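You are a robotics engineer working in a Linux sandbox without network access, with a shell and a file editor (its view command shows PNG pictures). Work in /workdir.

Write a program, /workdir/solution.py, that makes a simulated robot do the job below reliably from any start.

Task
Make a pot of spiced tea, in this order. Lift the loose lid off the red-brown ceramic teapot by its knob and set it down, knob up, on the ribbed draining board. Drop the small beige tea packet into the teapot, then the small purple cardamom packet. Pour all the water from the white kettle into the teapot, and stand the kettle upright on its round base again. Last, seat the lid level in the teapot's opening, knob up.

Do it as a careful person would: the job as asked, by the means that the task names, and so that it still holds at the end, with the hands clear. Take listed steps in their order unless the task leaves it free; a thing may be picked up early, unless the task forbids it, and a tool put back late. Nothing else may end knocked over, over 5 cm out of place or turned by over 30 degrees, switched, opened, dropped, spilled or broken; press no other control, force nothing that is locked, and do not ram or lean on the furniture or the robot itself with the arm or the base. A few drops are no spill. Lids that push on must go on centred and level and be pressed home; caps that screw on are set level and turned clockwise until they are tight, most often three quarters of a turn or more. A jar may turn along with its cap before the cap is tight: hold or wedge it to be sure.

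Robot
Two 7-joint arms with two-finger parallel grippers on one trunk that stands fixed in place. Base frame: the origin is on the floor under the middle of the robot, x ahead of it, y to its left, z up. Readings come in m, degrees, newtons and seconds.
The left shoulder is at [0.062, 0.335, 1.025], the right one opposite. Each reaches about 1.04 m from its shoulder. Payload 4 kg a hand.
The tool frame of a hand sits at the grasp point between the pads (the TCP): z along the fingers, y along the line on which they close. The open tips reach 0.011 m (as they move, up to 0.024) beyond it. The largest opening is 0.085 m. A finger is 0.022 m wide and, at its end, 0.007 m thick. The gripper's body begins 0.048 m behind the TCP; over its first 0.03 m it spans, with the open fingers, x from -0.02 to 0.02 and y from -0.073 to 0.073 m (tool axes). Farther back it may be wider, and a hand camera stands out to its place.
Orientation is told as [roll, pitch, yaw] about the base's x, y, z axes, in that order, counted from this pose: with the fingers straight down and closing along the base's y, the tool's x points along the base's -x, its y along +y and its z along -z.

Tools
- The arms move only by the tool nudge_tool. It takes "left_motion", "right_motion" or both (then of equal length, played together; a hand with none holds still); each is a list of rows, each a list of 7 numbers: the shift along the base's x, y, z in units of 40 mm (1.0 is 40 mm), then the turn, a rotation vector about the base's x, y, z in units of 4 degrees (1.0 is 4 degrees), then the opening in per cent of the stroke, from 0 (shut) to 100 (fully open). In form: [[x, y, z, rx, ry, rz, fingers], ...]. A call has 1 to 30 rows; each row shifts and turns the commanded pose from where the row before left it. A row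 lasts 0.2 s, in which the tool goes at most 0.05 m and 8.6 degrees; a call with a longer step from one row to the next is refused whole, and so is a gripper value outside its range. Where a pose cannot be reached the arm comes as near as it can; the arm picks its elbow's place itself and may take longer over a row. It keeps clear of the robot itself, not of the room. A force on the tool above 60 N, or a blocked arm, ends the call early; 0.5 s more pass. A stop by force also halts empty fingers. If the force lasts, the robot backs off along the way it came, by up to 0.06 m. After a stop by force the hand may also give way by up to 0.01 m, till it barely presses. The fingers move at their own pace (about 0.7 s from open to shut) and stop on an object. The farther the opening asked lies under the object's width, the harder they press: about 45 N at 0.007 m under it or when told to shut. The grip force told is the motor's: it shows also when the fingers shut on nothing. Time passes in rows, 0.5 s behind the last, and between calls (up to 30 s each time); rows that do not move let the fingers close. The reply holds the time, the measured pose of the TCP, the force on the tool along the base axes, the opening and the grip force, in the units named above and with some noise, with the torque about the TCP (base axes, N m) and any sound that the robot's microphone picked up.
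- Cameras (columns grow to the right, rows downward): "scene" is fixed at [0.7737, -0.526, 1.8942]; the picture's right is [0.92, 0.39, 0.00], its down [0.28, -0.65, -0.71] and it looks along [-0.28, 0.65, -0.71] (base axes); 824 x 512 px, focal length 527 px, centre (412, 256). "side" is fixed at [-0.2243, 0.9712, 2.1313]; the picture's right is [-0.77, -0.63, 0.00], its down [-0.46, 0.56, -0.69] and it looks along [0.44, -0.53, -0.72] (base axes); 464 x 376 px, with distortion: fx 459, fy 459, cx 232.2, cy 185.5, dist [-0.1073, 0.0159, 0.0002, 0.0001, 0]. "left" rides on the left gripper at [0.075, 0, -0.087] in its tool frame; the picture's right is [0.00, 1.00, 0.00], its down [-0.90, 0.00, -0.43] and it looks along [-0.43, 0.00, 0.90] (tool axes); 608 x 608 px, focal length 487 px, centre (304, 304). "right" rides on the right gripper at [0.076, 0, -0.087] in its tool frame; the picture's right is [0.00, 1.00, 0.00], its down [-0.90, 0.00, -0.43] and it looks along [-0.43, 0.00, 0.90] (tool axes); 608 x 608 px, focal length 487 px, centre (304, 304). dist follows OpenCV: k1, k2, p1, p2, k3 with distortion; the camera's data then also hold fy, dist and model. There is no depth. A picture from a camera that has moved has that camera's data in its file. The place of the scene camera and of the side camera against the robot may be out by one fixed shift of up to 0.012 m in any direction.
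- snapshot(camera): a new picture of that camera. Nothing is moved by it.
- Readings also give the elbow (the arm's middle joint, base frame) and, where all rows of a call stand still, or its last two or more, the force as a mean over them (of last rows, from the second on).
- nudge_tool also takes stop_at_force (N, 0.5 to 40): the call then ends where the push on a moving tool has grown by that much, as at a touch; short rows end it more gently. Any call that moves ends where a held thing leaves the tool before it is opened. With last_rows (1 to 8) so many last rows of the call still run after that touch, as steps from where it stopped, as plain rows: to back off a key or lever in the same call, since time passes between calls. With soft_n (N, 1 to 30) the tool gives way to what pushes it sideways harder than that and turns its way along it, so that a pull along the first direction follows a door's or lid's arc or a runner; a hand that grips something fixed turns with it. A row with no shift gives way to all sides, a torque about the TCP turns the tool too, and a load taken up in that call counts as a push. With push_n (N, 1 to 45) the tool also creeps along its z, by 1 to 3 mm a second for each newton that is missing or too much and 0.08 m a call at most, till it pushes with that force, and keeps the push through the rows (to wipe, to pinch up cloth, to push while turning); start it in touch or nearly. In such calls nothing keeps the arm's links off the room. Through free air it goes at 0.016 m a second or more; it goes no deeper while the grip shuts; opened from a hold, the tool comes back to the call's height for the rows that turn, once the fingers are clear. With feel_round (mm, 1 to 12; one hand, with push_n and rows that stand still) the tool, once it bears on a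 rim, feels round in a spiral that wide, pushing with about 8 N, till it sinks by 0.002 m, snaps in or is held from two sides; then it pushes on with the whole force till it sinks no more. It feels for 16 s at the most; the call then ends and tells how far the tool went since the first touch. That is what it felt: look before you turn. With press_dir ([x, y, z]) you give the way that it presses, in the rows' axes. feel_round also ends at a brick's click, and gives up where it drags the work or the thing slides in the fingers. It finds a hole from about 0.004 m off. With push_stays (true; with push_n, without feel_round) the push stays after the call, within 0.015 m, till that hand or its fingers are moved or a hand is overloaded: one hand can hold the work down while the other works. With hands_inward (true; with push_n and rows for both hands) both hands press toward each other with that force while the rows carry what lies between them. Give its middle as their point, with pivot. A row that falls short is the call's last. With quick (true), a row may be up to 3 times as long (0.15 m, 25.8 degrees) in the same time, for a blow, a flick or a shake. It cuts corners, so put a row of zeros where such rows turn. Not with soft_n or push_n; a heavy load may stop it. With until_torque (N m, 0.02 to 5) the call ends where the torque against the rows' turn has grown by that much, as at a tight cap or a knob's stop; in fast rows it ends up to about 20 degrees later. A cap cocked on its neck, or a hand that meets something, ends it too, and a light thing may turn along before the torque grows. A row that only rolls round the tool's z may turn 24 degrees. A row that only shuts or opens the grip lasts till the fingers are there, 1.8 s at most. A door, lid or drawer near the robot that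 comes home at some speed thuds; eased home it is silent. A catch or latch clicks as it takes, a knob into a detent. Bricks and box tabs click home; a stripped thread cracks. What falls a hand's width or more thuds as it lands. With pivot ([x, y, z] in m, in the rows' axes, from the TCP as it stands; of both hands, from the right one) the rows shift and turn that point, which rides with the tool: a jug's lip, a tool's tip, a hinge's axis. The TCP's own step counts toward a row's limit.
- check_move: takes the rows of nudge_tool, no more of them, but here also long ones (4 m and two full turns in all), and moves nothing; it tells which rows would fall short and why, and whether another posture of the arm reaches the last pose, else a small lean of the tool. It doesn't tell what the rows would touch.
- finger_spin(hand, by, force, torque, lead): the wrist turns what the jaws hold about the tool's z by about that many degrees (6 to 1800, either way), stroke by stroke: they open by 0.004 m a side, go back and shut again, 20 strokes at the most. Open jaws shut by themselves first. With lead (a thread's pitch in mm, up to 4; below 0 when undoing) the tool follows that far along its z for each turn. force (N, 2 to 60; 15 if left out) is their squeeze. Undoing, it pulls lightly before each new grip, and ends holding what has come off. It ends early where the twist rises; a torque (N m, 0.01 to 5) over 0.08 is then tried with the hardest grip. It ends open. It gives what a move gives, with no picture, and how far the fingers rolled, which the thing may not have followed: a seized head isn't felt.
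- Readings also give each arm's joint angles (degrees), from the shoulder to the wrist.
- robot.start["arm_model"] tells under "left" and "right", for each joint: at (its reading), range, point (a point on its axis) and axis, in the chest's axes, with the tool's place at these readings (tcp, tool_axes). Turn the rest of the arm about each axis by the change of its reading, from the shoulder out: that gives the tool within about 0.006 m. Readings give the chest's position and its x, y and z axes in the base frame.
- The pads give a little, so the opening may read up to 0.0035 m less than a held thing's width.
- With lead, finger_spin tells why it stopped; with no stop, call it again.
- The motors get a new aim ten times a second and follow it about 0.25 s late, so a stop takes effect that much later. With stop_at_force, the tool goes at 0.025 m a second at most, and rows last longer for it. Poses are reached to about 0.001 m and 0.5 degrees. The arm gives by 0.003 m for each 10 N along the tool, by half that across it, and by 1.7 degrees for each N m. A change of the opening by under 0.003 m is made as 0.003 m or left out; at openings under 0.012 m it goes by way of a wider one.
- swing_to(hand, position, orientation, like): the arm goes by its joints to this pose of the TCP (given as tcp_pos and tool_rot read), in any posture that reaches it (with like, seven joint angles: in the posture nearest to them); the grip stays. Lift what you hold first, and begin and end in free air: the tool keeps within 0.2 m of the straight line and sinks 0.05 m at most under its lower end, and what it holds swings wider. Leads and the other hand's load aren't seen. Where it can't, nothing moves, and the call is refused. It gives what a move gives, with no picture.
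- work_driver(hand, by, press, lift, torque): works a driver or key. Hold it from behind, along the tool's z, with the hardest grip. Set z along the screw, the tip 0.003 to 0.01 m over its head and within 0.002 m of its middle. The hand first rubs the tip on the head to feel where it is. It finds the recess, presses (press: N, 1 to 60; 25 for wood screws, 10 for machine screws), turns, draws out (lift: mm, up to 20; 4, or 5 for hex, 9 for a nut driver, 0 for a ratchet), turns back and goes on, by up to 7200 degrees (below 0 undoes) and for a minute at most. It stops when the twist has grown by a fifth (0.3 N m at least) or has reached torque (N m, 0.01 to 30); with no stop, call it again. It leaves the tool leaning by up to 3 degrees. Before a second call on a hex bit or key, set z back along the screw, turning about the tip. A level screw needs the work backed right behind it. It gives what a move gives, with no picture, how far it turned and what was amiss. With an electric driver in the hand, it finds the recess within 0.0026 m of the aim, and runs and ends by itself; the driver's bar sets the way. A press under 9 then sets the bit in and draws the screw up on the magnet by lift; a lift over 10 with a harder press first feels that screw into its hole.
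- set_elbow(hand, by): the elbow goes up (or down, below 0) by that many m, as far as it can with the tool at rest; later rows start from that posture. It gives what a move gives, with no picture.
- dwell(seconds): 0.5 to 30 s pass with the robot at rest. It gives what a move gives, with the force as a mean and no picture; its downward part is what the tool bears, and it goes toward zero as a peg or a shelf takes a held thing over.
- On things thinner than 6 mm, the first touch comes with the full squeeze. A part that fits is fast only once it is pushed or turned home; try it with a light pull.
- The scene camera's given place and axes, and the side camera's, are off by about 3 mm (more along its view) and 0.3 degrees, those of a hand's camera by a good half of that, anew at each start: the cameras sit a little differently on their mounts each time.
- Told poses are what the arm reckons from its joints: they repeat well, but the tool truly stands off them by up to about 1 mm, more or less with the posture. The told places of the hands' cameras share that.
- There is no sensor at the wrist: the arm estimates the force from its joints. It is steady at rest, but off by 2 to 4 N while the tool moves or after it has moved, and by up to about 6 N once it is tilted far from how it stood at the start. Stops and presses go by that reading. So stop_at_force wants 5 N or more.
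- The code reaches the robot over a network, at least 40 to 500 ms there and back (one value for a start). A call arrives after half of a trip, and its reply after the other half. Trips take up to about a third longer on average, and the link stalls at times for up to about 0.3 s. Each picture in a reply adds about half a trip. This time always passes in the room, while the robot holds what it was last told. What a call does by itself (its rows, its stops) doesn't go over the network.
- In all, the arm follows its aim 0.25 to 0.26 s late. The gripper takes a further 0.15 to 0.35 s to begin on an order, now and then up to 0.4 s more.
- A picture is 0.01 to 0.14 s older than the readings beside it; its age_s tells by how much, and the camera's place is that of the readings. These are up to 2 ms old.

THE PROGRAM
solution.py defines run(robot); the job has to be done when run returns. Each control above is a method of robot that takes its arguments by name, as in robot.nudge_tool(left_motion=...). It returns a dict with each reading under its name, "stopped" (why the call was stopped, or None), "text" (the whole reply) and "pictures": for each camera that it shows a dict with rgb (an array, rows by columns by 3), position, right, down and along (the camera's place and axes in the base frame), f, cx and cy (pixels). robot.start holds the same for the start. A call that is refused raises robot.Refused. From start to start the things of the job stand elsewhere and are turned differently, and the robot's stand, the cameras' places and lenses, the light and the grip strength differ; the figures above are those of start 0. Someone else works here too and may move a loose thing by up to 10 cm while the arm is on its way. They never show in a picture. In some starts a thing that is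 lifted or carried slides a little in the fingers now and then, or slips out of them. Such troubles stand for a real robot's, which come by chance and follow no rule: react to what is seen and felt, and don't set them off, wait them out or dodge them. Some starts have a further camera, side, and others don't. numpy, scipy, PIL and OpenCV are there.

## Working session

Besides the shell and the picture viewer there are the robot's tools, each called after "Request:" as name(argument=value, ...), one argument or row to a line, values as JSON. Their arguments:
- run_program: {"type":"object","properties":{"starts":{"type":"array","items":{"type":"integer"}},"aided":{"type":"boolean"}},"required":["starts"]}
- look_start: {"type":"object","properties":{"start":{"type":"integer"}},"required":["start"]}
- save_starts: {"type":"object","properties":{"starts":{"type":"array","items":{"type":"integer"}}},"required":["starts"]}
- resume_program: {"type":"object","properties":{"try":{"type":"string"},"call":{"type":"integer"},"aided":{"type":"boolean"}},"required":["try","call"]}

Start 0 reads:
time_s: 0.0
left_tcp_pos: [0.2603, 0.2707, 1.2762]
left_tool_rot: [-0.1, -0.2, -0.2]
left_contact_force: [0.0, 0.0, 0.0]
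left_wrist_torque: [0.0, 0.0, 0.0]
left_width: 0.0851
left_grip_force: 0.1
left_joint angles: [17.2, -9.7, 0.8, 72.0, 0.1, 117.5, 163.8]
left_elbow: [-0.0061, 0.3561, 1.44]
right_tcp_pos: [0.3734, -0.3355, 1.1296]
right_tool_rot: [0.0, 0.0, 0.0]
right_contact_force: [0.0, 0.0, 0.0]
right_wrist_torque: [0.0, 0.0, 0.0]
right_width: 0.0851
right_grip_force: 0.0
right_joint angles: [-70.4, 25.2, -101.7, 89.8, 24.8, 95.1, 149.8]
right_elbow: [0.1059, -0.4979, 1.4079]
chest position: [-0.0, -0.0001, 1.0249]
chest axes: [[1.0, 0.0, 0.0], [0.0, 1.0, 0.0], [0.0, 0.0, 1.0]]
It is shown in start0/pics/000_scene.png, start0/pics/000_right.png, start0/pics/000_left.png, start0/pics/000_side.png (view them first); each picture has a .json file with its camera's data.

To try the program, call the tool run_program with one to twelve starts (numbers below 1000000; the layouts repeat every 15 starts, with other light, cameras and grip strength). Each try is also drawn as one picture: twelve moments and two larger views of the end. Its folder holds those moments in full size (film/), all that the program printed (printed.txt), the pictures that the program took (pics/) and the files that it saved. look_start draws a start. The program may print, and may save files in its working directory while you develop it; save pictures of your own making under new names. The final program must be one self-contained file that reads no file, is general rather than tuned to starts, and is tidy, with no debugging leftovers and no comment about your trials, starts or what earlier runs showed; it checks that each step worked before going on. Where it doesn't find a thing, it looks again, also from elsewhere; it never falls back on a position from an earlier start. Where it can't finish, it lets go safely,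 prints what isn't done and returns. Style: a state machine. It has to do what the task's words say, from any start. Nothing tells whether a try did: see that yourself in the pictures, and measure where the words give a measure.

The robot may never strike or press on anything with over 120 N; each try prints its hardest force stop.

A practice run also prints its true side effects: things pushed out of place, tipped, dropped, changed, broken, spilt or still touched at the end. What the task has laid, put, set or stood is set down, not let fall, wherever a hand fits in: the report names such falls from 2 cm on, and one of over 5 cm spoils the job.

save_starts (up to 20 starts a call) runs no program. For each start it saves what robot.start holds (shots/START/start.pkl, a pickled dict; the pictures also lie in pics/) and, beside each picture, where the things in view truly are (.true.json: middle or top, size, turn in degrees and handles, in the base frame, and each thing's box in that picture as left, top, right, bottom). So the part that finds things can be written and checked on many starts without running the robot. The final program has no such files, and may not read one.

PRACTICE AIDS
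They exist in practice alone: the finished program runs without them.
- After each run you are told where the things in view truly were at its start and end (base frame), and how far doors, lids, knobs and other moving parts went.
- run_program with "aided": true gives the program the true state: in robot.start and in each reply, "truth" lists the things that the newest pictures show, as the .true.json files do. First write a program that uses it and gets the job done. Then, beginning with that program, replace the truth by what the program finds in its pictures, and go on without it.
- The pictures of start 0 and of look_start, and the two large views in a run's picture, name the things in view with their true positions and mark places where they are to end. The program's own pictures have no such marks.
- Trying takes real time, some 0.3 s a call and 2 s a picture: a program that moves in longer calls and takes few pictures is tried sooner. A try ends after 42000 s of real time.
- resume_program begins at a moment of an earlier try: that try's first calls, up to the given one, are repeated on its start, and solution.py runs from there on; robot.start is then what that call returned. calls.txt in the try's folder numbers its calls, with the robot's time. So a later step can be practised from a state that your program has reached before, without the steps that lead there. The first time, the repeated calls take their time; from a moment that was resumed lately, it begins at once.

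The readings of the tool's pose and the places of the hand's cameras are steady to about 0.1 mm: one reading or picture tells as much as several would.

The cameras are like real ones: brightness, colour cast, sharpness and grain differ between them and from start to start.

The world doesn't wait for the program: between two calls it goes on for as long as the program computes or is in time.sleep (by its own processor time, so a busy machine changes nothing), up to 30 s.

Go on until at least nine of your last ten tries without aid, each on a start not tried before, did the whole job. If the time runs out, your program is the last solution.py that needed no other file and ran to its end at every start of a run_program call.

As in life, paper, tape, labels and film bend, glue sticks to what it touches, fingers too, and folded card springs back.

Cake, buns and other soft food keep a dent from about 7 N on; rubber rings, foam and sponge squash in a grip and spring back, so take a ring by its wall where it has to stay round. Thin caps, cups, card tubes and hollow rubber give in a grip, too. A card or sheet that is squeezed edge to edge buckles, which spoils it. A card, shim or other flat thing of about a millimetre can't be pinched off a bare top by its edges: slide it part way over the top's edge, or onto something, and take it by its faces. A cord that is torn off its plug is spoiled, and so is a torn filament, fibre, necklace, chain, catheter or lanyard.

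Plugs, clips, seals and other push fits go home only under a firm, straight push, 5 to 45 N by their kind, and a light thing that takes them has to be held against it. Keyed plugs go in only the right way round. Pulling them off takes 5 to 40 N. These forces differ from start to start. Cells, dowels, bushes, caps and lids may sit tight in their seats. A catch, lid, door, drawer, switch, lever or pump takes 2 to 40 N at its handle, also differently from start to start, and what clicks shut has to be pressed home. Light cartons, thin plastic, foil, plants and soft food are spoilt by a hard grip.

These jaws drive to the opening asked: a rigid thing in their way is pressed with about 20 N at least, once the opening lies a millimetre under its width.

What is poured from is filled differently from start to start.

```bash
cd /workdir; ls -laR . | head -50; for f in start0/pics/*.json; do echo $f; cat $f; echo; done; nproc; free -g; python3 -c "import cv2, scipy, numpy; print(cv2.__version__, scipy.__version__, numpy.__version__)"; python3 --version; pip list 2>/dev/null
```

```text
.:
total 16
drwxr-xr-x  4 agent agent 4096 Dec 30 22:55 .
drwxr-xr-x 22 root  root  4096 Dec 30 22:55 ..
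drwxr-xr-x  2 agent agent 4096 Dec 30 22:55 pics
drwxr-xr-x  3 agent agent 4096 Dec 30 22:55 start0

./pics:
total 8
drwxr-xr-x 2 agent agent 4096 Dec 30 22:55 .
drwxr-xr-x 4 agent agent 4096 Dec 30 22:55 ..

./start0:
total 12
drwxr-xr-x 3 agent agent 4096 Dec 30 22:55 .
drwxr-xr-x 4 agent agent 4096 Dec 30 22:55 ..
drwxr-xr-x 2 agent agent 4096 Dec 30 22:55 pics

./start0/pics:
total 1860
drwxr-xr-x 2 agent agent   4096 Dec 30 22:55 .
drwxr-xr-x 3 agent agent   4096 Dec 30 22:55 ..
-rw-r--r-- 1 agent agent    197 Jan  1  1970 000_left.json
-rw-r--r-- 1 agent agent 482090 Jan  1  1970 000_left.png
-rw-r--r-- 1 agent agent    197 Jan  1  1970 000_right.json
-rw-r--r-- 1 agent agent 429315 Jan  1  1970 000_right.png
-rw-r--r-- 1 agent agent    196 Jan  1  1970 000_scene.json
-rw-r--r-- 1 agent agent 655000 Jan  1  1970 000_scene.png
-rw-r--r-- 1 agent agent    277 Jan  1  1970 000_side.json
-rw-r--r-- 1 agent agent 309774 Jan  1  1970 000_side.png
start0/pics/000_left.json
{"position": [0.1856, 0.2713, 1.3641], "right": [0.0035, 1.0, -0.0024], "down": [0.9012, -0.0021, 0.4333], "along": [0.4333, -0.0036, -0.9012], "f": 487.1, "cx": 304.0, "cy": 304.0, "age_s": 0.114}
start0/pics/000_right.json
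{"position": [0.2971, -0.335, 1.2165], "right": [0.0008, 1.0, -0.0004], "down": [0.9022, -0.0006, 0.4315], "along": [0.4315, -0.0008, -0.9022], "f": 487.1, "cx": 304.0, "cy": 304.0, "age_s": 0.123}
start0/pics/000_scene.json
{"position": [0.7737, -0.526, 1.8942], "right": [0.9201, 0.3918, 0.0], "down": [0.2778, -0.6523, -0.7052], "along": [-0.2763, 0.6489, -0.709], "f": 527.2, "cx": 412.0, "cy": 256.0, "age_s": 0.116}
start0/pics/000_side.json
{"position": [-0.2243, 0.9712, 2.1313], "right": [-0.7745, -0.6326, 0.0], "down": [-0.4586, 0.5615, -0.6888], "along": [0.4357, -0.5335, -0.725], "f": 459.0, "cx": 232.2, "cy": 185.5, "fy": 459.0, "dist": [-0.1073, 0.0159, 0.0002, 0.0001, 0], "model": "radial", "age_s": 0.101}
2
               total        used        free      shared  buff/cache   available
Mem:               3           0           3           0           0           3
Swap:              0           0           0
4.12.0 1.16.1 2.3.5
Python 3.13.15
```

View /workdir/start0/pics/000_scene.png

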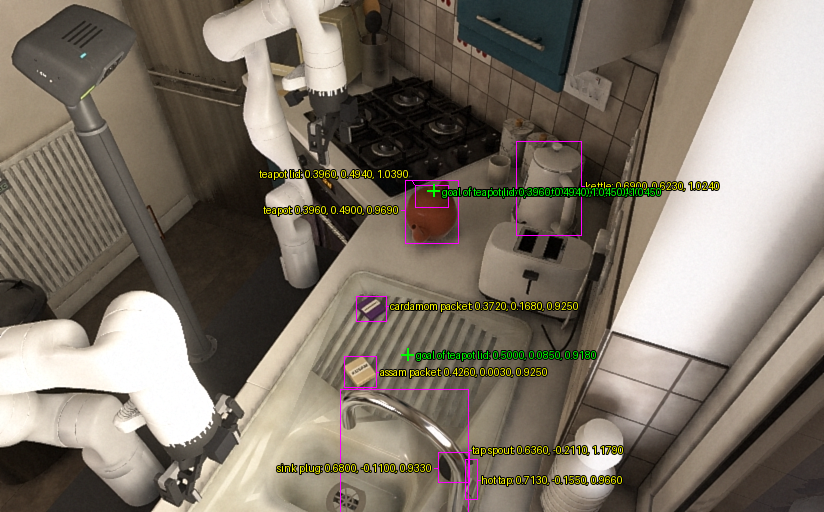

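View /workdir/start0/pics/000_right.png

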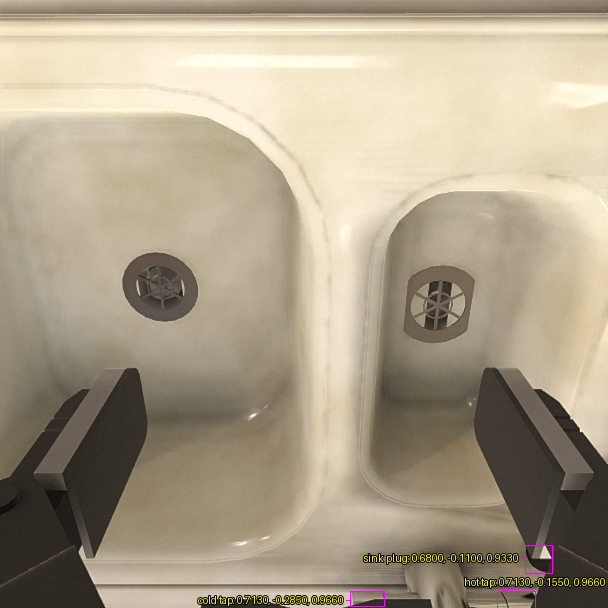

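View /workdir/start0/pics/000_left.png

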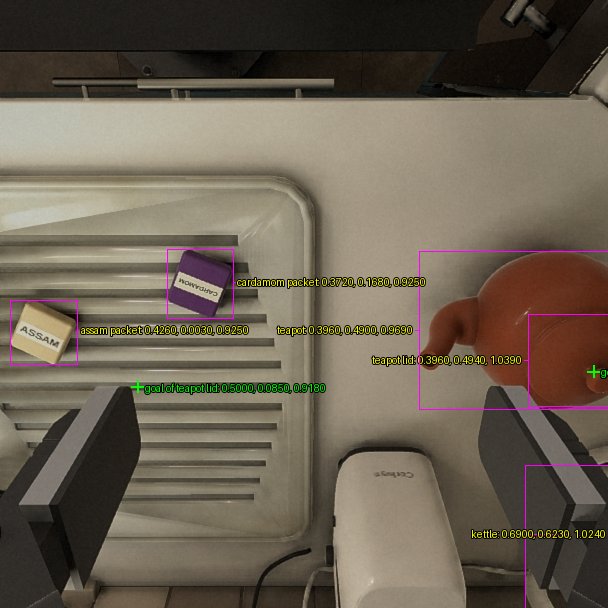

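View /workdir/start0/pics/000_side.png

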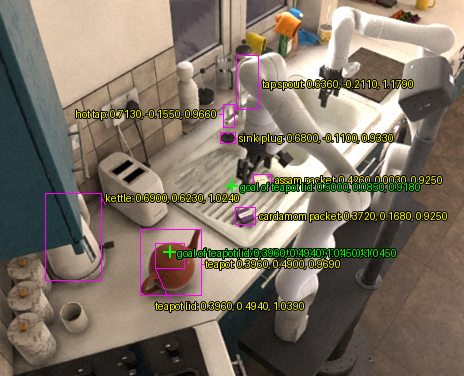

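Request:
save_starts(
  starts=[0,1,2,3,4,5,6,7,8,9,10,11,12,13,14,15,16,17,18,19],
)

```text
shots/0: start.pkl, pics/000_scene.true.json, pics/000_right.true.json, pics/000_left.true.json, pics/000_side.true.json
shots/1: start.pkl, pics/000_scene.true.json, pics/000_right.true.json, pics/000_left.true.json, pics/000_side.true.json
shots/2: start.pkl, pics/000_scene.true.json, pics/000_right.true.json, pics/000_left.true.json, pics/000_side.true.json
shots/3: start.pkl, pics/000_scene.true.json, pics/000_right.true.json, pics/000_left.true.json, pics/000_side.true.json
shots/4: start.pkl, pics/000_scene.true.json, pics/000_right.true.json, pics/000_left.true.json, pics/000_side.true.json
shots/5: start.pkl, pics/000_scene.true.json, pics/000_right.true.json, pics/000_left.true.json, pics/000_side.true.json
shots/6: start.pkl, pics/000_scene.true.json, pics/000_right.true.json, pics/000_left.true.json, pics/000_side.true.json
shots/7: start.pkl, pics/000_scene.true.json, pics/000_right.true.json, pics/000_left.true.json, pics/000_side.true.json
shots/8: start.pkl, pics/000_scene.true.json, pics/000_right.true.json, pics/000_left.true.json, pics/000_side.true.json
shots/9: start.pkl, pics/000_scene.true.json, pics/000_right.true.json, pics/000_left.true.json, pics/000_side.true.json
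shots/10: start.pkl, pics/000_scene.true.json, pics/000_right.true.json, pics/000_left.true.json, pics/000_side.true.json
shots/11: start.pkl, pics/000_scene.true.json, pics/000_right.true.json, pics/000_left.true.json, pics/000_side.true.json
shots/12: start.pkl, pics/000_scene.true.json, pics/000_right.true.json, pics/000_left.true.json, pics/000_side.true.json
shots/13: start.pkl, pics/000_scene.true.json, pics/000_right.true.json, pics/000_left.true.json, pics/000_side.true.json
shots/14: start.pkl, pics/000_scene.true.json, pics/000_right.true.json, pics/000_left.true.json, pics/000_side.true.json
shots/15: start.pkl, pics/000_scene.true.json, pics/000_right.true.json, pics/000_left.true.json, pics/000_side.true.json
shots/16: start.pkl, pics/000_scene.true.json, pics/000_right.true.json, pics/000_left.true.json, pics/000_side.true.json
shots/17: start.pkl, pics/000_scene.true.json, pics/000_right.true.json, pics/000_left.true.json, pics/000_side.true.json
shots/18: start.pkl, pics/000_scene.true.json, pics/000_right.true.json, pics/000_left.true.json, pics/000_side.true.json
shots/19: start.pkl, pics/000_scene.true.json, pics/000_right.true.json, pics/000_left.true.json, pics/000_side.true.json
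```

```bash
cd /workdir; ls -R shots/0; cat shots/0/pics/000_scene.true.json; echo; python3 -c "
import pickle
s=pickle.load(open('shots/0/start.pkl','rb'))
for k,v in s.items():
    if k=='pictures':
        for c,p in v.items(): print(c,{a:(b if a!='rgb' else b.shape) for a,b in p.items()})
    else: print(k,':',v)
"
```

```text
shots/0:
pics
start.pkl

shots/0/pics:
000_left.json
000_left.png
000_left.true.json
000_right.json
000_right.png
000_right.true.json
000_scene.json
000_scene.png
000_scene.true.json
000_side.json
000_side.png
000_side.true.json
{"time_s": 0.0, "things": [{"name": "teapot lid", "centre": [0.396, 0.494, 1.039], "size": [0.086, 0.086, 0.04], "yaw": 90.0, "tilt": 0, "foot_top_z": [1.019, 1.059], "handles": [[0.396, 0.494, 1.055]], "box": [415, 185, 448, 207]}, {"name": "draining board", "top": [0.5, 0.085, 0.918], "size": [0.38, 0.33], "yaw": 0.0}, {"name": "assam packet", "centre": [0.426, 0.003, 0.925], "size": [0.05, 0.058, 0.014], "yaw": 58.0, "tilt": 0, "foot_top_z": [0.918, 0.932], "box": [344, 356, 376, 387]}, {"name": "teapot", "centre": [0.396, 0.49, 0.969], "size": [0.253, 0.14, 0.119], "yaw": 90.0, "tilt": 0, "foot_top_z": [0.91, 1.029], "handles": [[0.395, 0.611, 0.978]], "box": [405, 180, 458, 243]}, {"name": "cardamom packet", "centre": [0.372, 0.168, 0.925], "size": [0.05, 0.058, 0.014], "yaw": -114.0, "tilt": 0, "foot_top_z": [0.918, 0.932], "box": [356, 296, 386, 321]}, {"name": "kettle", "centre": [0.69, 0.623, 1.024], "size": [0.219, 0.156, 0.196], "yaw": -60.0, "tilt": 0, "foot_top_z": [0.926, 1.122], "handles": [[0.737, 0.542, 1.039]], "box": [516, 141, 581, 235]}, {"name": "tap spout", "centre": [0.636, -0.211, 1.179], "handles": [[0.619, -0.208, 1.255]], "moves": "turns", "axis": [0.0, 0.0, 1.0], "pivot": [0.713, -0.22, 0.996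], "now": 0.0, "shut_open": [0.0, 72.0], "box": [340, 389, 468, 512]}, {"name": "cold tap", "centre": [0.713, -0.285, 0.966], "handles": [[0.713, -0.291, 1.025]], "moves": "turns", "axis": [0.0, -1.0, 0.0], "pivot": [0.713, -0.271, 0.96], "now": 0.0, "shut_open": [0.0, 80.0]}, {"name": "hot tap", "centre": [0.713, -0.155, 0.966], "handles": [[0.713, -0.149, 1.025]], "moves": "turns", "axis": [0.0, -1.0, 0.0], "pivot": [0.713, -0.169, 0.96], "now": 0.0, "shut_open": [0.0, 80.0], "box": [465, 459, 477, 499]}, {"name": "sink plug", "centre": [0.68, -0.11, 0.933], "size": [0.06, 0.06, 0.03], "yaw": 0.0, "tilt": 0, "foot_top_z": [0.918, 0.948], "box": [438, 452, 469, 482]}]}
stopped : None
text : time_s: 0.0
left_tcp_pos: [0.2603, 0.2707, 1.2762]
left_tool_rot: [-0.1, -0.2, -0.2]
left_contact_force: [0.0, 0.0, 0.0]
left_wrist_torque: [0.0, 0.0, 0.0]
left_width: 0.0851
left_grip_force: 0.1
left_joint angles: [17.2, -9.7, 0.8, 72.0, 0.1, 117.5, 163.8]
left_elbow: [-0.0061, 0.3561, 1.44]
right_tcp_pos: [0.3734, -0.3355, 1.1296]
right_tool_rot: [0.0, 0.0, 0.0]
right_contact_force: [0.0, 0.0, 0.0]
right_wrist_torque: [0.0, 0.0, 0.0]
right_width: 0.0851
right_grip_force: 0.0
right_joint angles: [-70.4, 25.2, -101.7, 89.8, 24.8, 95.1, 149.8]
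right_elbow: [0.1059, -0.4979, 1.4079]
chest position: [-0.0, -0.0001, 1.0249]
chest axes: [[1.0, 0.0, 0.0], [0.0, 1.0, 0.0], [0.0, 0.0, 1.0]]
time_s : 0.0
left_tcp_pos : [0.2603, 0.2707, 1.2762]
left_tool_rot : [-0.1, -0.2, -0.2]
left_contact_force : [0.0, 0.0, 0.0]
left_wrist_torque : [0.0, 0.0, 0.0]
left_width : 0.0851
left_grip_force : 0.1
left_joint angles : [17.2, -9.7, 0.8, 72.0, 0.1, 117.5, 163.8]
left_elbow : [-0.0061, 0.3561, 1.44]
right_tcp_pos : [0.3734, -0.3355, 1.1296]
right_tool_rot : [0.0, 0.0, 0.0]
right_contact_force : [0.0, 0.0, 0.0]
right_wrist_torque : [0.0, 0.0, 0.0]
right_width : 0.0851
right_grip_force : 0.0
right_joint angles : [-70.4, 25.2, -101.7, 89.8, 24.8, 95.1, 149.8]
right_elbow : [0.1059, -0.4979, 1.4079]
chest position : [-0.0, -0.0001, 1.0249]
chest axes : [[1.0, 0.0, 0.0], [0.0, 1.0, 0.0], [0.0, 0.0, 1.0]]
scene {'position': array([ 0.7737, -0.526 ,  1.8942]), 'right': array([0.9201, 0.3918, 0.    ]), 'down': array([ 0.2778, -0.6523, -0.7052]), 'along': array([-0.2763,  0.6489, -0.709 ]), 'f': 527.2, 'cx': 412.0, 'cy': 256.0, 'age_s': 0.116, 'rgb': (512, 824, 3)}
right {'position': array([ 0.2971, -0.335 ,  1.2165]), 'right': array([ 8.e-04,  1.e+00, -4.e-04]), 'down': array([ 9.022e-01, -6.000e-04,  4.315e-01]), 'along': array([ 4.315e-01, -8.000e-04, -9.022e-01]), 'f': 487.1, 'cx': 304.0, 'cy': 304.0, 'age_s': 0.123, 'rgb': (608, 608, 3)}
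left {'position': array([0.1856, 0.2713, 1.3641]), 'right': array([ 0.0035,  1.    , -0.0024]), 'down': array([ 0.9012, -0.0021,  0.4333]), 'along': array([ 0.4333, -0.0036, -0.9012]), 'f': 487.1, 'cx': 304.0, 'cy': 304.0, 'age_s': 0.114, 'rgb': (608, 608, 3)}
side {'position': array([-0.2243,  0.9712,  2.1313]), 'right': array([-0.7745, -0.6326,  0.    ]), 'down': array([-0.4586,  0.5615, -0.6888]), 'along': array([ 0.4357, -0.5335, -0.725 ]), 'f': 459.0, 'cx': 232.2, 'cy': 185.5, 'fy': 459.0, 'dist': array([-1.073e-01,  1.590e-02,  2.000e-04,  1.000e-04,  0.000e+00]), 'model': 'radial', 'age_s': 0.101, 'rgb': (376, 464, 3)}
arm_model : {'left': {'at': [17.18, -9.66, 0.81, 71.97, 0.06, 117.49, 163.82], 'range': [[-175.0, 175.0], [-126.0, 126.0], [-175.0, 175.0], [2.0, 145.0], [-175.0, 175.0], [-117.0, 117.0], [-175.0, 175.0]], 'point': [[0.06, 0.33, -0.1284], [0.0616, 0.3351, 0.0], [0.0298, 0.3516, 0.2074], [-0.0058, 0.356, 0.4148], [0.1696, 0.298, 0.5117], [0.2596, 0.2715, 0.5609], [0.26, 0.271, 0.3934]], 'axis': [[0.0, 0.0, -1.0], [0.2954, 0.9554, 0.0], [-0.1603, 0.0495, 0.9858], [0.2819, 0.9594, -0.0024], [0.8499, -0.2486, 0.4646], [0.2815, 0.9596, -0.0014], [0.0029, -0.0023, -1.0]], 'slides': [False, False, False, False, False, False, False], 'tcp': [0.2604, 0.2706, 0.2514], 'tool_axes': [[-1.0, 0.0028, -0.0029], [0.0029, 1.0, -0.0023], [0.0029, -0.0023, -1.0]]}, 'right': {'at': [-70.38, 25.21, -101.7, 89.8, 24.79, 95.12, 149.82], 'range': [[-175.0, 175.0], [-126.0, 126.0], [-175.0, 175.0], [2.0, 145.0], [-175.0, 175.0], [-117.0, 117.0], [-175.0, 175.0]], 'point': [[0.06, -0.33, -0.1284], [0.0549, -0.3318, 0.0], [0.079, -0.4184, 0.1903], [0.106, -0.4979, 0.3833], [0.2824, -0.3888, 0.4047], [0.3736, -0.3356, 0.4141], [0.3736, -0.3355, 0.2467]], 'axis': [[0.0, 0.0, 1.0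], [0.9419, 0.3358, 0.0], [-0.143, 0.4013, -0.9047], [-0.4884, 0.7664, 0.4172], [-0.8613, -0.5001, -0.0896], [-0.5021, 0.8648, -0.0006], [-0.0005, 0.0003, 1.0]], 'slides': [False, False, False, False, False, False, False], 'tcp': [0.3736, -0.3356, 0.1046], 'tool_axes': [[-1.0, 0.0006, -0.0005], [0.0006, 1.0, -0.0003], [0.0005, -0.0003, -1.0]]}}
```

```bash
cd /workdir; cat > t_list.py <<'E'
import pickle,json,glob,sys
for i in range(20):
    s=pickle.load(open(f'shots/{i}/start.pkl','rb'))
    th={}
    for f in glob.glob(f'shots/{i}/pics/*.true.json'):
        for t in json.load(open(f))['things']: th[t['name']]=t
    print('==',i,list(s['pictures']), 'L',s['left_tcp_pos'],s['left_tool_rot'],'R',s['right_tcp_pos'],s['right_tool_rot'],'chest',s['chest position'], 'scene',s['pictures']['scene']['position'])
    for n,t in sorted(th.items()):
        if 'tap' in n and n!='tap spout': continue
        if n=='sink plug': continue
        print('   ',n,t.get('centre',t.get('top')),t.get('size'),t.get('yaw'),t.get('foot_top_z'),t.get('handles'))
E
python3 t_list.py
```

```text
== 0 ['scene', 'right', 'left', 'side'] L [0.2603, 0.2707, 1.2762] [-0.1, -0.2, -0.2] R [0.3734, -0.3355, 1.1296] [0.0, 0.0, 0.0] chest [-0.0, -0.0001, 1.0249] scene [ 0.7737 -0.526   1.8942]
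    assam packet [0.426, 0.003, 0.925] [0.05, 0.058, 0.014] 58.0 [0.918, 0.932] None
    cardamom packet [0.372, 0.168, 0.925] [0.05, 0.058, 0.014] -114.0 [0.918, 0.932] None
    draining board [0.5, 0.085, 0.918] [0.38, 0.33] 0.0 None None
    kettle [0.69, 0.623, 1.024] [0.219, 0.156, 0.196] -60.0 [0.926, 1.122] [[0.737, 0.542, 1.039]]
    tap spout [0.636, -0.211, 1.179] None None None [[0.619, -0.208, 1.255]]
    teapot [0.396, 0.49, 0.969] [0.253, 0.14, 0.119] 90.0 [0.91, 1.029] [[0.395, 0.611, 0.978]]
    teapot lid [0.396, 0.494, 1.039] [0.086, 0.086, 0.04] 90.0 [1.019, 1.059] [[0.396, 0.494, 1.055]]
== 1 ['scene', 'right', 'left', 'side'] L [0.3003, 0.3482, 1.2769] [0.0, 0.0, 0.0] R [0.3736, -0.3353, 1.1294] [0.0, 0.0, 0.0] chest [0.0, -0.0001, 1.0247] scene [0.0735 0.8566 1.9172]
    assam packet [0.711, 0.218, 0.925] [0.05, 0.058, 0.014] 161.0 [0.918, 0.932] None
    cardamom packet [0.612, 0.12, 0.925] [0.05, 0.058, 0.014] -77.0 [0.918, 0.932] None
    draining board [0.6, 0.135, 0.918] [0.38, 0.33] 0.0 None None
    kettle [0.79, 0.673, 1.024] [0.219, 0.156, 0.196] -60.0 [0.926, 1.122] [[0.837, 0.592, 1.039]]
    tap spout [0.736, -0.161, 1.179] None None None [[0.719, -0.158, 1.255]]
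    teapot [0.46, 0.462, 0.969] [0.253, 0.14, 0.119] -37.0 [0.91, 1.029] [[0.557, 0.39, 0.978]]
    teapot lid [0.463, 0.46, 1.039] [0.086, 0.086, 0.04] -37.0 [1.019, 1.059] [[0.463, 0.46, 1.055]]
== 2 ['scene', 'right', 'left', 'side'] L [0.3661, 0.4013, 1.277] [0.0, 0.0, 0.0] R [0.3732, -0.336, 1.1289] [0.0, 0.1, 0.0] chest [-0.0001, 0.0, 1.0248] scene [ 0.7151 -0.4464  2.0136]
    assam packet [0.729, -0.063, 0.925] [0.05, 0.058, 0.014] -123.0 [0.918, 0.932] None
    cardamom packet [0.439, -0.074, 0.925] [0.05, 0.058, 0.014] 157.0 [0.918, 0.932] None
    draining board [0.6, 0.035, 0.918] [0.38, 0.33] 0.0 None None
    gas hob front left knob [0.334, 0.615, 0.93] None None None [[0.334, 0.615, 0.933]]
    kettle [0.79, 0.573, 1.024] [0.219, 0.156, 0.196] -60.0 [0.926, 1.122] [[0.837, 0.492, 1.039]]
    tap spout [0.736, -0.261, 1.179] None None None [[0.719, -0.258, 1.255]]
    teapot [0.46, 0.401, 0.969] [0.253, 0.14, 0.119] -3.0 [0.91, 1.029] [[0.581, 0.395, 0.978]]
    teapot lid [0.464, 0.401, 1.039] [0.086, 0.086, 0.04] -3.0 [1.019, 1.059] [[0.464, 0.401, 1.055]]
== 3 ['scene', 'right', 'left', 'side'] L [0.2785, 0.3661, 1.2766] [0.0, -0.1, -0.1] R [0.3734, -0.3356, 1.1295] [0.0, 0.0, 0.0] chest [-0.0001, 0.0, 1.0247] scene [ 0.6508 -0.5667  1.9013]
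    assam packet [0.614, 0.0, 0.925] [0.05, 0.058, 0.014] -42.0 [0.918, 0.932] None
    cardamom packet [0.331, 0.166, 0.925] [0.05, 0.058, 0.014] -10.0 [0.918, 0.932] None
    draining board [0.5, 0.085, 0.918] [0.38, 0.33] 0.0 None None
    kettle [0.69, 0.623, 1.024] [0.219, 0.156, 0.196] -60.0 [0.926, 1.122] [[0.737, 0.542, 1.039]]
    tap spout [0.636, -0.211, 1.179] None None None [[0.619, -0.208, 1.255]]
    teapot [0.359, 0.421, 0.969] [0.253, 0.14, 0.119] -39.0 [0.91, 1.029] [[0.453, 0.345, 0.978]]
    teapot lid [0.362, 0.419, 1.039] [0.086, 0.086, 0.04] -39.0 [1.019, 1.059] [[0.362, 0.419, 1.055]]
== 4 ['scene', 'right', 'left', 'side'] L [0.2933, 0.3533, 1.2763] [-0.2, 0.2, 0.0] R [0.3737, -0.3352, 1.1292] [0.0, 0.0, 0.0] chest [-0.0002, 0.0, 1.0249] scene [ 0.5042 -0.5451  1.9412]
    assam packet [0.697, 0.054, 0.925] [0.05, 0.058, 0.014] -151.0 [0.918, 0.932] None
    cardamom packet [0.418, 0.13, 0.925] [0.05, 0.058, 0.014] 58.0 [0.918, 0.932] None
    draining board [0.55, 0.135, 0.918] [0.38, 0.33] 0.0 None None
    kettle [0.74, 0.673, 1.024] [0.219, 0.156, 0.196] -60.0 [0.926, 1.122] [[0.787, 0.592, 1.039]]
    tap spout [0.686, -0.161, 1.179] None None None [[0.669, -0.158, 1.255]]
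    teapot [0.411, 0.418, 0.969] [0.253, 0.14, 0.119] -166.0 [0.91, 1.029] [[0.294, 0.389, 0.978]]
    teapot lid [0.408, 0.417, 1.039] [0.086, 0.086, 0.04] -166.0 [1.019, 1.059] [[0.408, 0.417, 1.055]]
== 5 ['scene', 'right', 'left', 'side'] L [0.2782, 0.3663, 1.277] [0.0, -0.1, 0.0] R [0.3736, -0.3353, 1.1293] [0.0, 0.0, 0.0] chest [0.0002, 0.0001, 1.0247] scene [ 0.6786 -0.994   1.9249]
    assam packet [0.602, 0.028, 0.925] [0.05, 0.058, 0.014] -67.0 [0.918, 0.932] None
    cardamom packet [0.494, 0.089, 0.925] [0.05, 0.058, 0.014] -25.0 [0.918, 0.932] None
    draining board [0.55, 0.085, 0.918] [0.38, 0.33] 0.0 None None
    kettle [0.74, 0.623, 1.024] [0.219, 0.156, 0.196] -60.0 [0.926, 1.122] [[0.787, 0.542, 1.039]]
    tap spout [0.686, -0.211, 1.179] None None None [[0.669, -0.208, 1.255]]
    teapot [0.395, 0.444, 0.969] [0.253, 0.14, 0.119] -19.0 [0.91, 1.029] [[0.509, 0.404, 0.978]]
    teapot lid [0.398, 0.443, 1.039] [0.086, 0.086, 0.04] -19.0 [1.019, 1.059] [[0.398, 0.443, 1.055]]
== 6 ['scene', 'right', 'left', 'side'] L [0.2885, 0.3583, 1.2767] [0.0, 0.0, 0.0] R [0.3736, -0.3352, 1.1294] [0.0, 0.0, 0.0] chest [0.0001, -0.0001, 1.0246] scene [ 0.4517 -0.8777  2.0809]
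    assam packet [0.722, 0.219, 0.925] [0.05, 0.058, 0.014] 71.0 [0.918, 0.932] None
    cardamom packet [0.497, 0.053, 0.925] [0.05, 0.058, 0.014] 151.0 [0.918, 0.932] None
    draining board [0.55, 0.085, 0.918] [0.38, 0.33] 0.0 None None
    kettle [0.74, 0.623, 1.024] [0.219, 0.156, 0.196] -60.0 [0.926, 1.122] [[0.787, 0.542, 1.039]]
    tap spout [0.686, -0.211, 1.179] None None None [[0.669, -0.208, 1.255]]
    teapot [0.426, 0.467, 0.969] [0.253, 0.14, 0.119] -97.0 [0.91, 1.029] [[0.411, 0.347, 0.978]]
    teapot lid [0.426, 0.463, 1.039] [0.086, 0.086, 0.04] -97.0 [1.019, 1.059] [[0.426, 0.463, 1.055]]
== 7 ['scene', 'right', 'left', 'side'] L [0.3129, 0.4452, 1.277] [0.1, -0.1, -0.1] R [0.3739, -0.3357, 1.1292] [0.1, 0.0, -0.1] chest [0.0001, 0.0001, 1.0248] scene [ 0.6434 -0.4708  2.009 ]
    assam packet [0.541, 0.11, 0.925] [0.05, 0.058, 0.014] -43.0 [0.918, 0.932] None
    cardamom packet [0.418, 0.093, 0.925] [0.05, 0.058, 0.014] -98.0 [0.918, 0.932] None
    draining board [0.6, 0.035, 0.918] [0.38, 0.33] 0.0 None None
    gas hob back left knob [0.397, 0.714, 0.93] None None None [[0.397, 0.714, 0.933]]
    gas hob front left knob [0.334, 0.615, 0.93] None None None [[0.334, 0.615, 0.933]]
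    kettle [0.79, 0.573, 1.024] [0.219, 0.156, 0.196] -60.0 [0.926, 1.122] [[0.837, 0.492, 1.039]]
    tap spout [0.736, -0.261, 1.179] None None None [[0.719, -0.258, 1.255]]
    teapot [0.423, 0.354, 0.969] [0.253, 0.14, 0.119] 86.0 [0.91, 1.029] [[0.432, 0.475, 0.978]]
    teapot lid [0.423, 0.358, 1.039] [0.086, 0.086, 0.04] 86.0 [1.019, 1.059] [[0.423, 0.358, 1.055]]
== 8 ['scene', 'right', 'left', 'side'] L [0.3228, 0.4374, 1.2767] [0.0, 0.0, 0.1] R [0.374, -0.3355, 1.1294] [0.1, 0.0, -0.1] chest [0.0, -0.0, 1.0247] scene [ 0.7234 -0.5974  1.8681]
    assam packet [0.461, 0.098, 0.925] [0.05, 0.058, 0.014] 131.0 [0.918, 0.932] None
    cardamom packet [0.637, 0.113, 0.925] [0.05, 0.058, 0.014] -102.0 [0.918, 0.932] None
    draining board [0.6, 0.085, 0.918] [0.38, 0.33] 0.0 None None
    gas hob front left knob [0.334, 0.665, 0.93] None None None [[0.334, 0.665, 0.933]]
    kettle [0.79, 0.623, 1.024] [0.219, 0.156, 0.196] -60.0 [0.926, 1.122] [[0.837, 0.542, 1.039]]
    tap spout [0.736, -0.211, 1.179] None None None [[0.719, -0.208, 1.255]]
    teapot [0.465, 0.421, 0.969] [0.253, 0.14, 0.119] -79.0 [0.91, 1.029] [[0.489, 0.302, 0.978]]
    teapot lid [0.466, 0.417, 1.039] [0.086, 0.086, 0.04] -79.0 [1.019, 1.059] [[0.466, 0.417, 1.055]]
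== 9 ['scene', 'right', 'left', 'side'] L [0.2926, 0.3556, 1.2766] [-0.1, 0.1, 0.0] R [0.3737, -0.3353, 1.1293] [0.0, 0.0, 0.0] chest [-0.0, 0.0, 1.0249] scene [ 0.7678 -0.5713  1.8787]
    assam packet [0.486, 0.129, 0.925] [0.05, 0.058, 0.014] -50.0 [0.918, 0.932] None
    cardamom packet [0.429, -0.004, 0.925] [0.05, 0.058, 0.014] -23.0 [0.918, 0.932] None
    draining board [0.55, 0.085, 0.918] [0.38, 0.33] 0.0 None None
    kettle [0.74, 0.623, 1.024] [0.219, 0.156, 0.196] -60.0 [0.926, 1.122] [[0.787, 0.542, 1.039]]
    tap spout [0.686, -0.211, 1.179] None None None [[0.669, -0.208, 1.255]]
    teapot [0.375, 0.361, 0.969] [0.253, 0.14, 0.119] -8.0 [0.91, 1.029] [[0.495, 0.345, 0.978]]
    teapot lid [0.379, 0.361, 1.039] [0.086, 0.086, 0.04] -8.0 [1.019, 1.059] [[0.379, 0.361, 1.055]]
== 10 ['scene', 'right', 'left', 'side'] L [0.302, 0.3468, 1.2768] [0.0, 0.2, 0.0] R [0.3743, -0.3359, 1.1289] [0.1, -0.1, -0.1] chest [-0.0001, -0.0001, 1.025] scene [ 0.795  -0.6273  1.7854]
    assam packet [0.744, 0.214, 0.925] [0.05, 0.058, 0.014] -121.0 [0.918, 0.932] None
    cardamom packet [0.511, 0.152, 0.925] [0.05, 0.058, 0.014] 11.0 [0.918, 0.932] None
    draining board [0.55, 0.085, 0.918] [0.38, 0.33] 0.0 None None
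    kettle [0.74, 0.623, 1.024] [0.219, 0.156, 0.196] -60.0 [0.926, 1.122] [[0.787, 0.542, 1.039]]
    tap spout [0.686, -0.211, 1.179] None None None [[0.669, -0.208, 1.255]]
    teapot [0.438, 0.447, 0.969] [0.253, 0.14, 0.119] 74.0 [0.91, 1.029] [[0.471, 0.563, 0.978]]
    teapot lid [0.439, 0.45, 1.039] [0.086, 0.086, 0.04] 74.0 [1.019, 1.059] [[0.439, 0.45, 1.055]]
== 11 ['scene', 'right', 'left', 'side'] L [0.2951, 0.3519, 1.2772] [0.0, 0.0, -0.1] R [0.3737, -0.3355, 1.1294] [0.0, 0.0, 0.0] chest [0.0001, 0.0001, 1.0246] scene [ 0.9063 -0.3483  2.0264]
    assam packet [0.712, 0.229, 0.925] [0.05, 0.058, 0.014] 179.0 [0.918, 0.932] None
    cardamom packet [0.571, 0.223, 0.925] [0.05, 0.058, 0.014] -14.0 [0.918, 0.932] None
    draining board [0.6, 0.085, 0.918] [0.38, 0.33] 0.0 None None
    kettle [0.79, 0.623, 1.024] [0.219, 0.156, 0.196] -60.0 [0.926, 1.122] [[0.837, 0.542, 1.039]]
    tap spout [0.736, -0.211, 1.179] None None None [[0.719, -0.208, 1.255]]
    teapot [0.49, 0.492, 0.969] [0.253, 0.14, 0.119] 107.0 [0.91, 1.029] [[0.455, 0.607, 0.978]]
    teapot lid [0.489, 0.495, 1.039] [0.086, 0.086, 0.04] 107.0 [1.019, 1.059] [[0.489, 0.495, 1.055]]
== 12 ['scene', 'right', 'left', 'side'] L [0.2777, 0.3662, 1.2767] [0.0, -0.1, 0.0] R [0.373, -0.3354, 1.1291] [0.0, 0.1, 0.0] chest [0.0, -0.0, 1.0247] scene [ 0.6404 -0.4924  1.9836]
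    assam packet [0.788, 0.081, 0.925] [0.05, 0.058, 0.014] 56.0 [0.918, 0.932] None
    cardamom packet [0.488, 0.134, 0.925] [0.05, 0.058, 0.014] 82.0 [0.918, 0.932] None
    draining board [0.6, 0.085, 0.918] [0.38, 0.33] 0.0 None None
    kettle [0.79, 0.623, 1.024] [0.219, 0.156, 0.196] -60.0 [0.926, 1.122] [[0.837, 0.542, 1.039]]
    tap spout [0.736, -0.211, 1.179] None None None [[0.719, -0.208, 1.255]]
    teapot [0.464, 0.436, 0.969] [0.253, 0.14, 0.119] -109.0 [0.91, 1.029] [[0.424, 0.322, 0.978]]
    teapot lid [0.463, 0.433, 1.039] [0.086, 0.086, 0.04] -109.0 [1.019, 1.059] [[0.463, 0.433, 1.055]]
== 13 ['scene', 'right', 'left', 'side'] L [0.2946, 0.353, 1.2766] [0.0, 0.0, 0.0] R [0.3735, -0.3352, 1.1293] [0.0, 0.0, 0.0] chest [0.0, -0.0001, 1.0249] scene [ 0.4682 -0.4337  2.0314]
    assam packet [0.41, 0.086, 0.925] [0.05, 0.058, 0.014] 25.0 [0.918, 0.932] None
    cardamom packet [0.484, 0.202, 0.925] [0.05, 0.058, 0.014] 171.0 [0.918, 0.932] None
    draining board [0.5, 0.085, 0.918] [0.38, 0.33] 0.0 None None
    kettle [0.69, 0.623, 1.024] [0.219, 0.156, 0.196] -60.0 [0.926, 1.122] [[0.737, 0.542, 1.039]]
    tap spout [0.636, -0.211, 1.179] None None None [[0.619, -0.208, 1.255]]
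    teapot [0.35, 0.43, 0.969] [0.253, 0.14, 0.119] -96.0 [0.91, 1.029] [[0.338, 0.309, 0.978]]
    teapot lid [0.35, 0.426, 1.039] [0.086, 0.086, 0.04] -96.0 [1.019, 1.059] [[0.35, 0.426, 1.055]]
== 14 ['scene', 'right', 'left', 'side'] L [0.2598, 0.2726, 1.2757] [0.0, -0.2, 0.0] R [0.3735, -0.3362, 1.1289] [-0.1, 0.0, -0.1] chest [0.0, -0.0001, 1.0249] scene [ 0.5597 -0.6754  2.2926]
    assam packet [0.653, 0.169, 0.925] [0.05, 0.058, 0.014] 74.0 [0.918, 0.932] None
    cardamom packet [0.423, 0.042, 0.925] [0.05, 0.058, 0.014] 121.0 [0.918, 0.932] None
    draining board [0.55, 0.085, 0.918] [0.38, 0.33] 0.0 None None
    kettle [0.74, 0.623, 1.024] [0.219, 0.156, 0.196] -60.0 [0.926, 1.122] [[0.787, 0.542, 1.039]]
    tap spout [0.686, -0.211, 1.179] None None None [[0.669, -0.208, 1.255]]
    teapot [0.389, 0.474, 0.969] [0.253, 0.14, 0.119] -111.0 [0.91, 1.029] [[0.346, 0.362, 0.978]]
    teapot lid [0.388, 0.471, 1.039] [0.086, 0.086, 0.04] -111.0 [1.019, 1.059] [[0.388, 0.471, 1.055]]
== 15 ['scene', 'right', 'left', 'side'] L [0.2933, 0.3541, 1.2768] [0.0, 0.0, 0.1] R [0.3733, -0.3352, 1.1291] [0.1, 0.1, 0.0] chest [-0.0002, 0.0001, 1.0247] scene [ 0.5664 -0.5674  1.9012]
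    assam packet [0.426, 0.003, 0.925] [0.05, 0.058, 0.014] 58.0 [0.918, 0.932] None
    cardamom packet [0.372, 0.168, 0.925] [0.05, 0.058, 0.014] -114.0 [0.918, 0.932] None
    draining board [0.5, 0.085, 0.918] [0.38, 0.33] 0.0 None None
    kettle [0.69, 0.623, 1.024] [0.219, 0.156, 0.196] -60.0 [0.926, 1.122] [[0.737, 0.542, 1.039]]
    tap spout [0.636, -0.211, 1.179] None None None [[0.619, -0.208, 1.255]]
    teapot [0.396, 0.49, 0.969] [0.253, 0.14, 0.119] 90.0 [0.91, 1.029] [[0.395, 0.611, 0.978]]
    teapot lid [0.396, 0.494, 1.039] [0.086, 0.086, 0.04] 90.0 [1.019, 1.059] [[0.396, 0.494, 1.055]]
== 16 ['scene', 'right', 'left', 'side'] L [0.2782, 0.3663, 1.2766] [0.0, -0.1, 0.0] R [0.3736, -0.3357, 1.1293] [0.0, 0.0, -0.1] chest [-0.0, 0.0001, 1.0246] scene [ 0.6983 -0.5886  1.8847]
    assam packet [0.711, 0.218, 0.925] [0.05, 0.058, 0.014] 161.0 [0.918, 0.932] None
    cardamom packet [0.612, 0.12, 0.925] [0.05, 0.058, 0.014] -77.0 [0.918, 0.932] None
    draining board [0.6, 0.135, 0.918] [0.38, 0.33] 0.0 None None
    kettle [0.79, 0.673, 1.024] [0.219, 0.156, 0.196] -60.0 [0.926, 1.122] [[0.837, 0.592, 1.039]]
    tap spout [0.736, -0.161, 1.179] None None None [[0.719, -0.158, 1.255]]
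    teapot [0.46, 0.462, 0.969] [0.253, 0.14, 0.119] -37.0 [0.91, 1.029] [[0.557, 0.39, 0.978]]
    teapot lid [0.463, 0.46, 1.039] [0.086, 0.086, 0.04] -37.0 [1.019, 1.059] [[0.463, 0.46, 1.055]]
== 17 ['scene', 'right', 'left', 'side'] L [0.3046, 0.4491, 1.2771] [0.0, 0.1, -0.1] R [0.3734, -0.3353, 1.1293] [0.0, 0.0, 0.0] chest [0.0, -0.0, 1.0248] scene [ 0.997  -0.4771  1.8824]
    assam packet [0.729, -0.063, 0.925] [0.05, 0.058, 0.014] -123.0 [0.918, 0.932] None
    cardamom packet [0.439, -0.074, 0.925] [0.05, 0.058, 0.014] 157.0 [0.918, 0.932] None
    draining board [0.6, 0.035, 0.918] [0.38, 0.33] 0.0 None None
    gas hob back left knob [0.397, 0.714, 0.93] None None None [[0.397, 0.714, 0.933]]
    gas hob front left knob [0.334, 0.615, 0.93] None None None [[0.334, 0.615, 0.933]]
    kettle [0.79, 0.573, 1.024] [0.219, 0.156, 0.196] -60.0 [0.926, 1.122] [[0.837, 0.492, 1.039]]
    tap spout [0.736, -0.261, 1.179] None None None [[0.719, -0.258, 1.255]]
    teapot [0.46, 0.401, 0.969] [0.253, 0.14, 0.119] -3.0 [0.91, 1.029] [[0.581, 0.395, 0.978]]
    teapot lid [0.464, 0.401, 1.039] [0.086, 0.086, 0.04] -3.0 [1.019, 1.059] [[0.464, 0.401, 1.055]]
== 18 ['scene', 'right', 'left', 'side'] L [0.3011, 0.453, 1.2771] [0.0, 0.0, 0.2] R [0.3729, -0.3356, 1.1289] [-0.1, 0.1, 0.0] chest [0.0, -0.0001, 1.0249] scene [ 0.4153 -0.5257  1.9614]
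    assam packet [0.614, 0.0, 0.925] [0.05, 0.058, 0.014] -42.0 [0.918, 0.932] None
    cardamom packet [0.331, 0.166, 0.925] [0.05, 0.058, 0.014] -10.0 [0.918, 0.932] None
    draining board [0.5, 0.085, 0.918] [0.38, 0.33] 0.0 None None
    gas hob front left knob [0.234, 0.665, 0.93] None None None [[0.234, 0.665, 0.933]]
    kettle [0.69, 0.623, 1.024] [0.219, 0.156, 0.196] -60.0 [0.926, 1.122] [[0.737, 0.542, 1.039]]
    kettle lid [0.677, 0.648, 1.125] None None None [[0.668, 0.662, 1.148]]
    tap spout [0.636, -0.211, 1.179] None None None [[0.619, -0.208, 1.255]]
    teapot [0.359, 0.421, 0.969] [0.253, 0.14, 0.119] -39.0 [0.91, 1.029] [[0.453, 0.345, 0.978]]
    teapot lid [0.362, 0.419, 1.039] [0.086, 0.086, 0.04] -39.0 [1.019, 1.059] [[0.362, 0.419, 1.055]]
== 19 ['scene', 'right', 'left', 'side'] L [0.3229, 0.4374, 1.2773] [0.0, -0.1, 0.1] R [0.3739, -0.3358, 1.1296] [0.0, 0.0, -0.1] chest [0.0001, -0.0, 1.0247] scene [ 0.7748 -0.4593  1.9841]
    assam packet [0.697, 0.054, 0.925] [0.05, 0.058, 0.014] -151.0 [0.918, 0.932] None
    cardamom packet [0.418, 0.13, 0.925] [0.05, 0.058, 0.014] 58.0 [0.918, 0.932] None
    draining board [0.55, 0.135, 0.918] [0.38, 0.33] 0.0 None None
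    gas hob front left knob [0.284, 0.715, 0.93] None None None [[0.284, 0.715, 0.933]]
    kettle [0.74, 0.673, 1.024] [0.219, 0.156, 0.196] -60.0 [0.926, 1.122] [[0.787, 0.592, 1.039]]
    tap spout [0.686, -0.161, 1.179] None None None [[0.669, -0.158, 1.255]]
    teapot [0.411, 0.418, 0.969] [0.253, 0.14, 0.119] -166.0 [0.91, 1.029] [[0.294, 0.389, 0.978]]
    teapot lid [0.408, 0.417, 1.039] [0.086, 0.086, 0.04] -166.0 [1.019, 1.059] [[0.408, 0.417, 1.055]]
```

```bash
cd /workdir; mkdir -p v; python3 -c "
from PIL import Image
import os
for cam,sz,n in (('scene',(618,384),3),('left',(400,400),5)):
  for part in (0,1):
    ids=list(range(15))[part*9:part*9+9] if cam=='scene' else list(range(15))
    W=Image.new('RGB',(sz[0]*n,sz[1]*((len(ids)+n-1)//n)))
    for k,i in enumerate(ids):
        W.paste(Image.open(f'shots/{i}/pics/000_{cam}.png').resize(sz),(k%n*sz[0],k//n*sz[1]))
    W.save(f'v/all_{cam}{part}.png')
"
```

```text
(no output)
```

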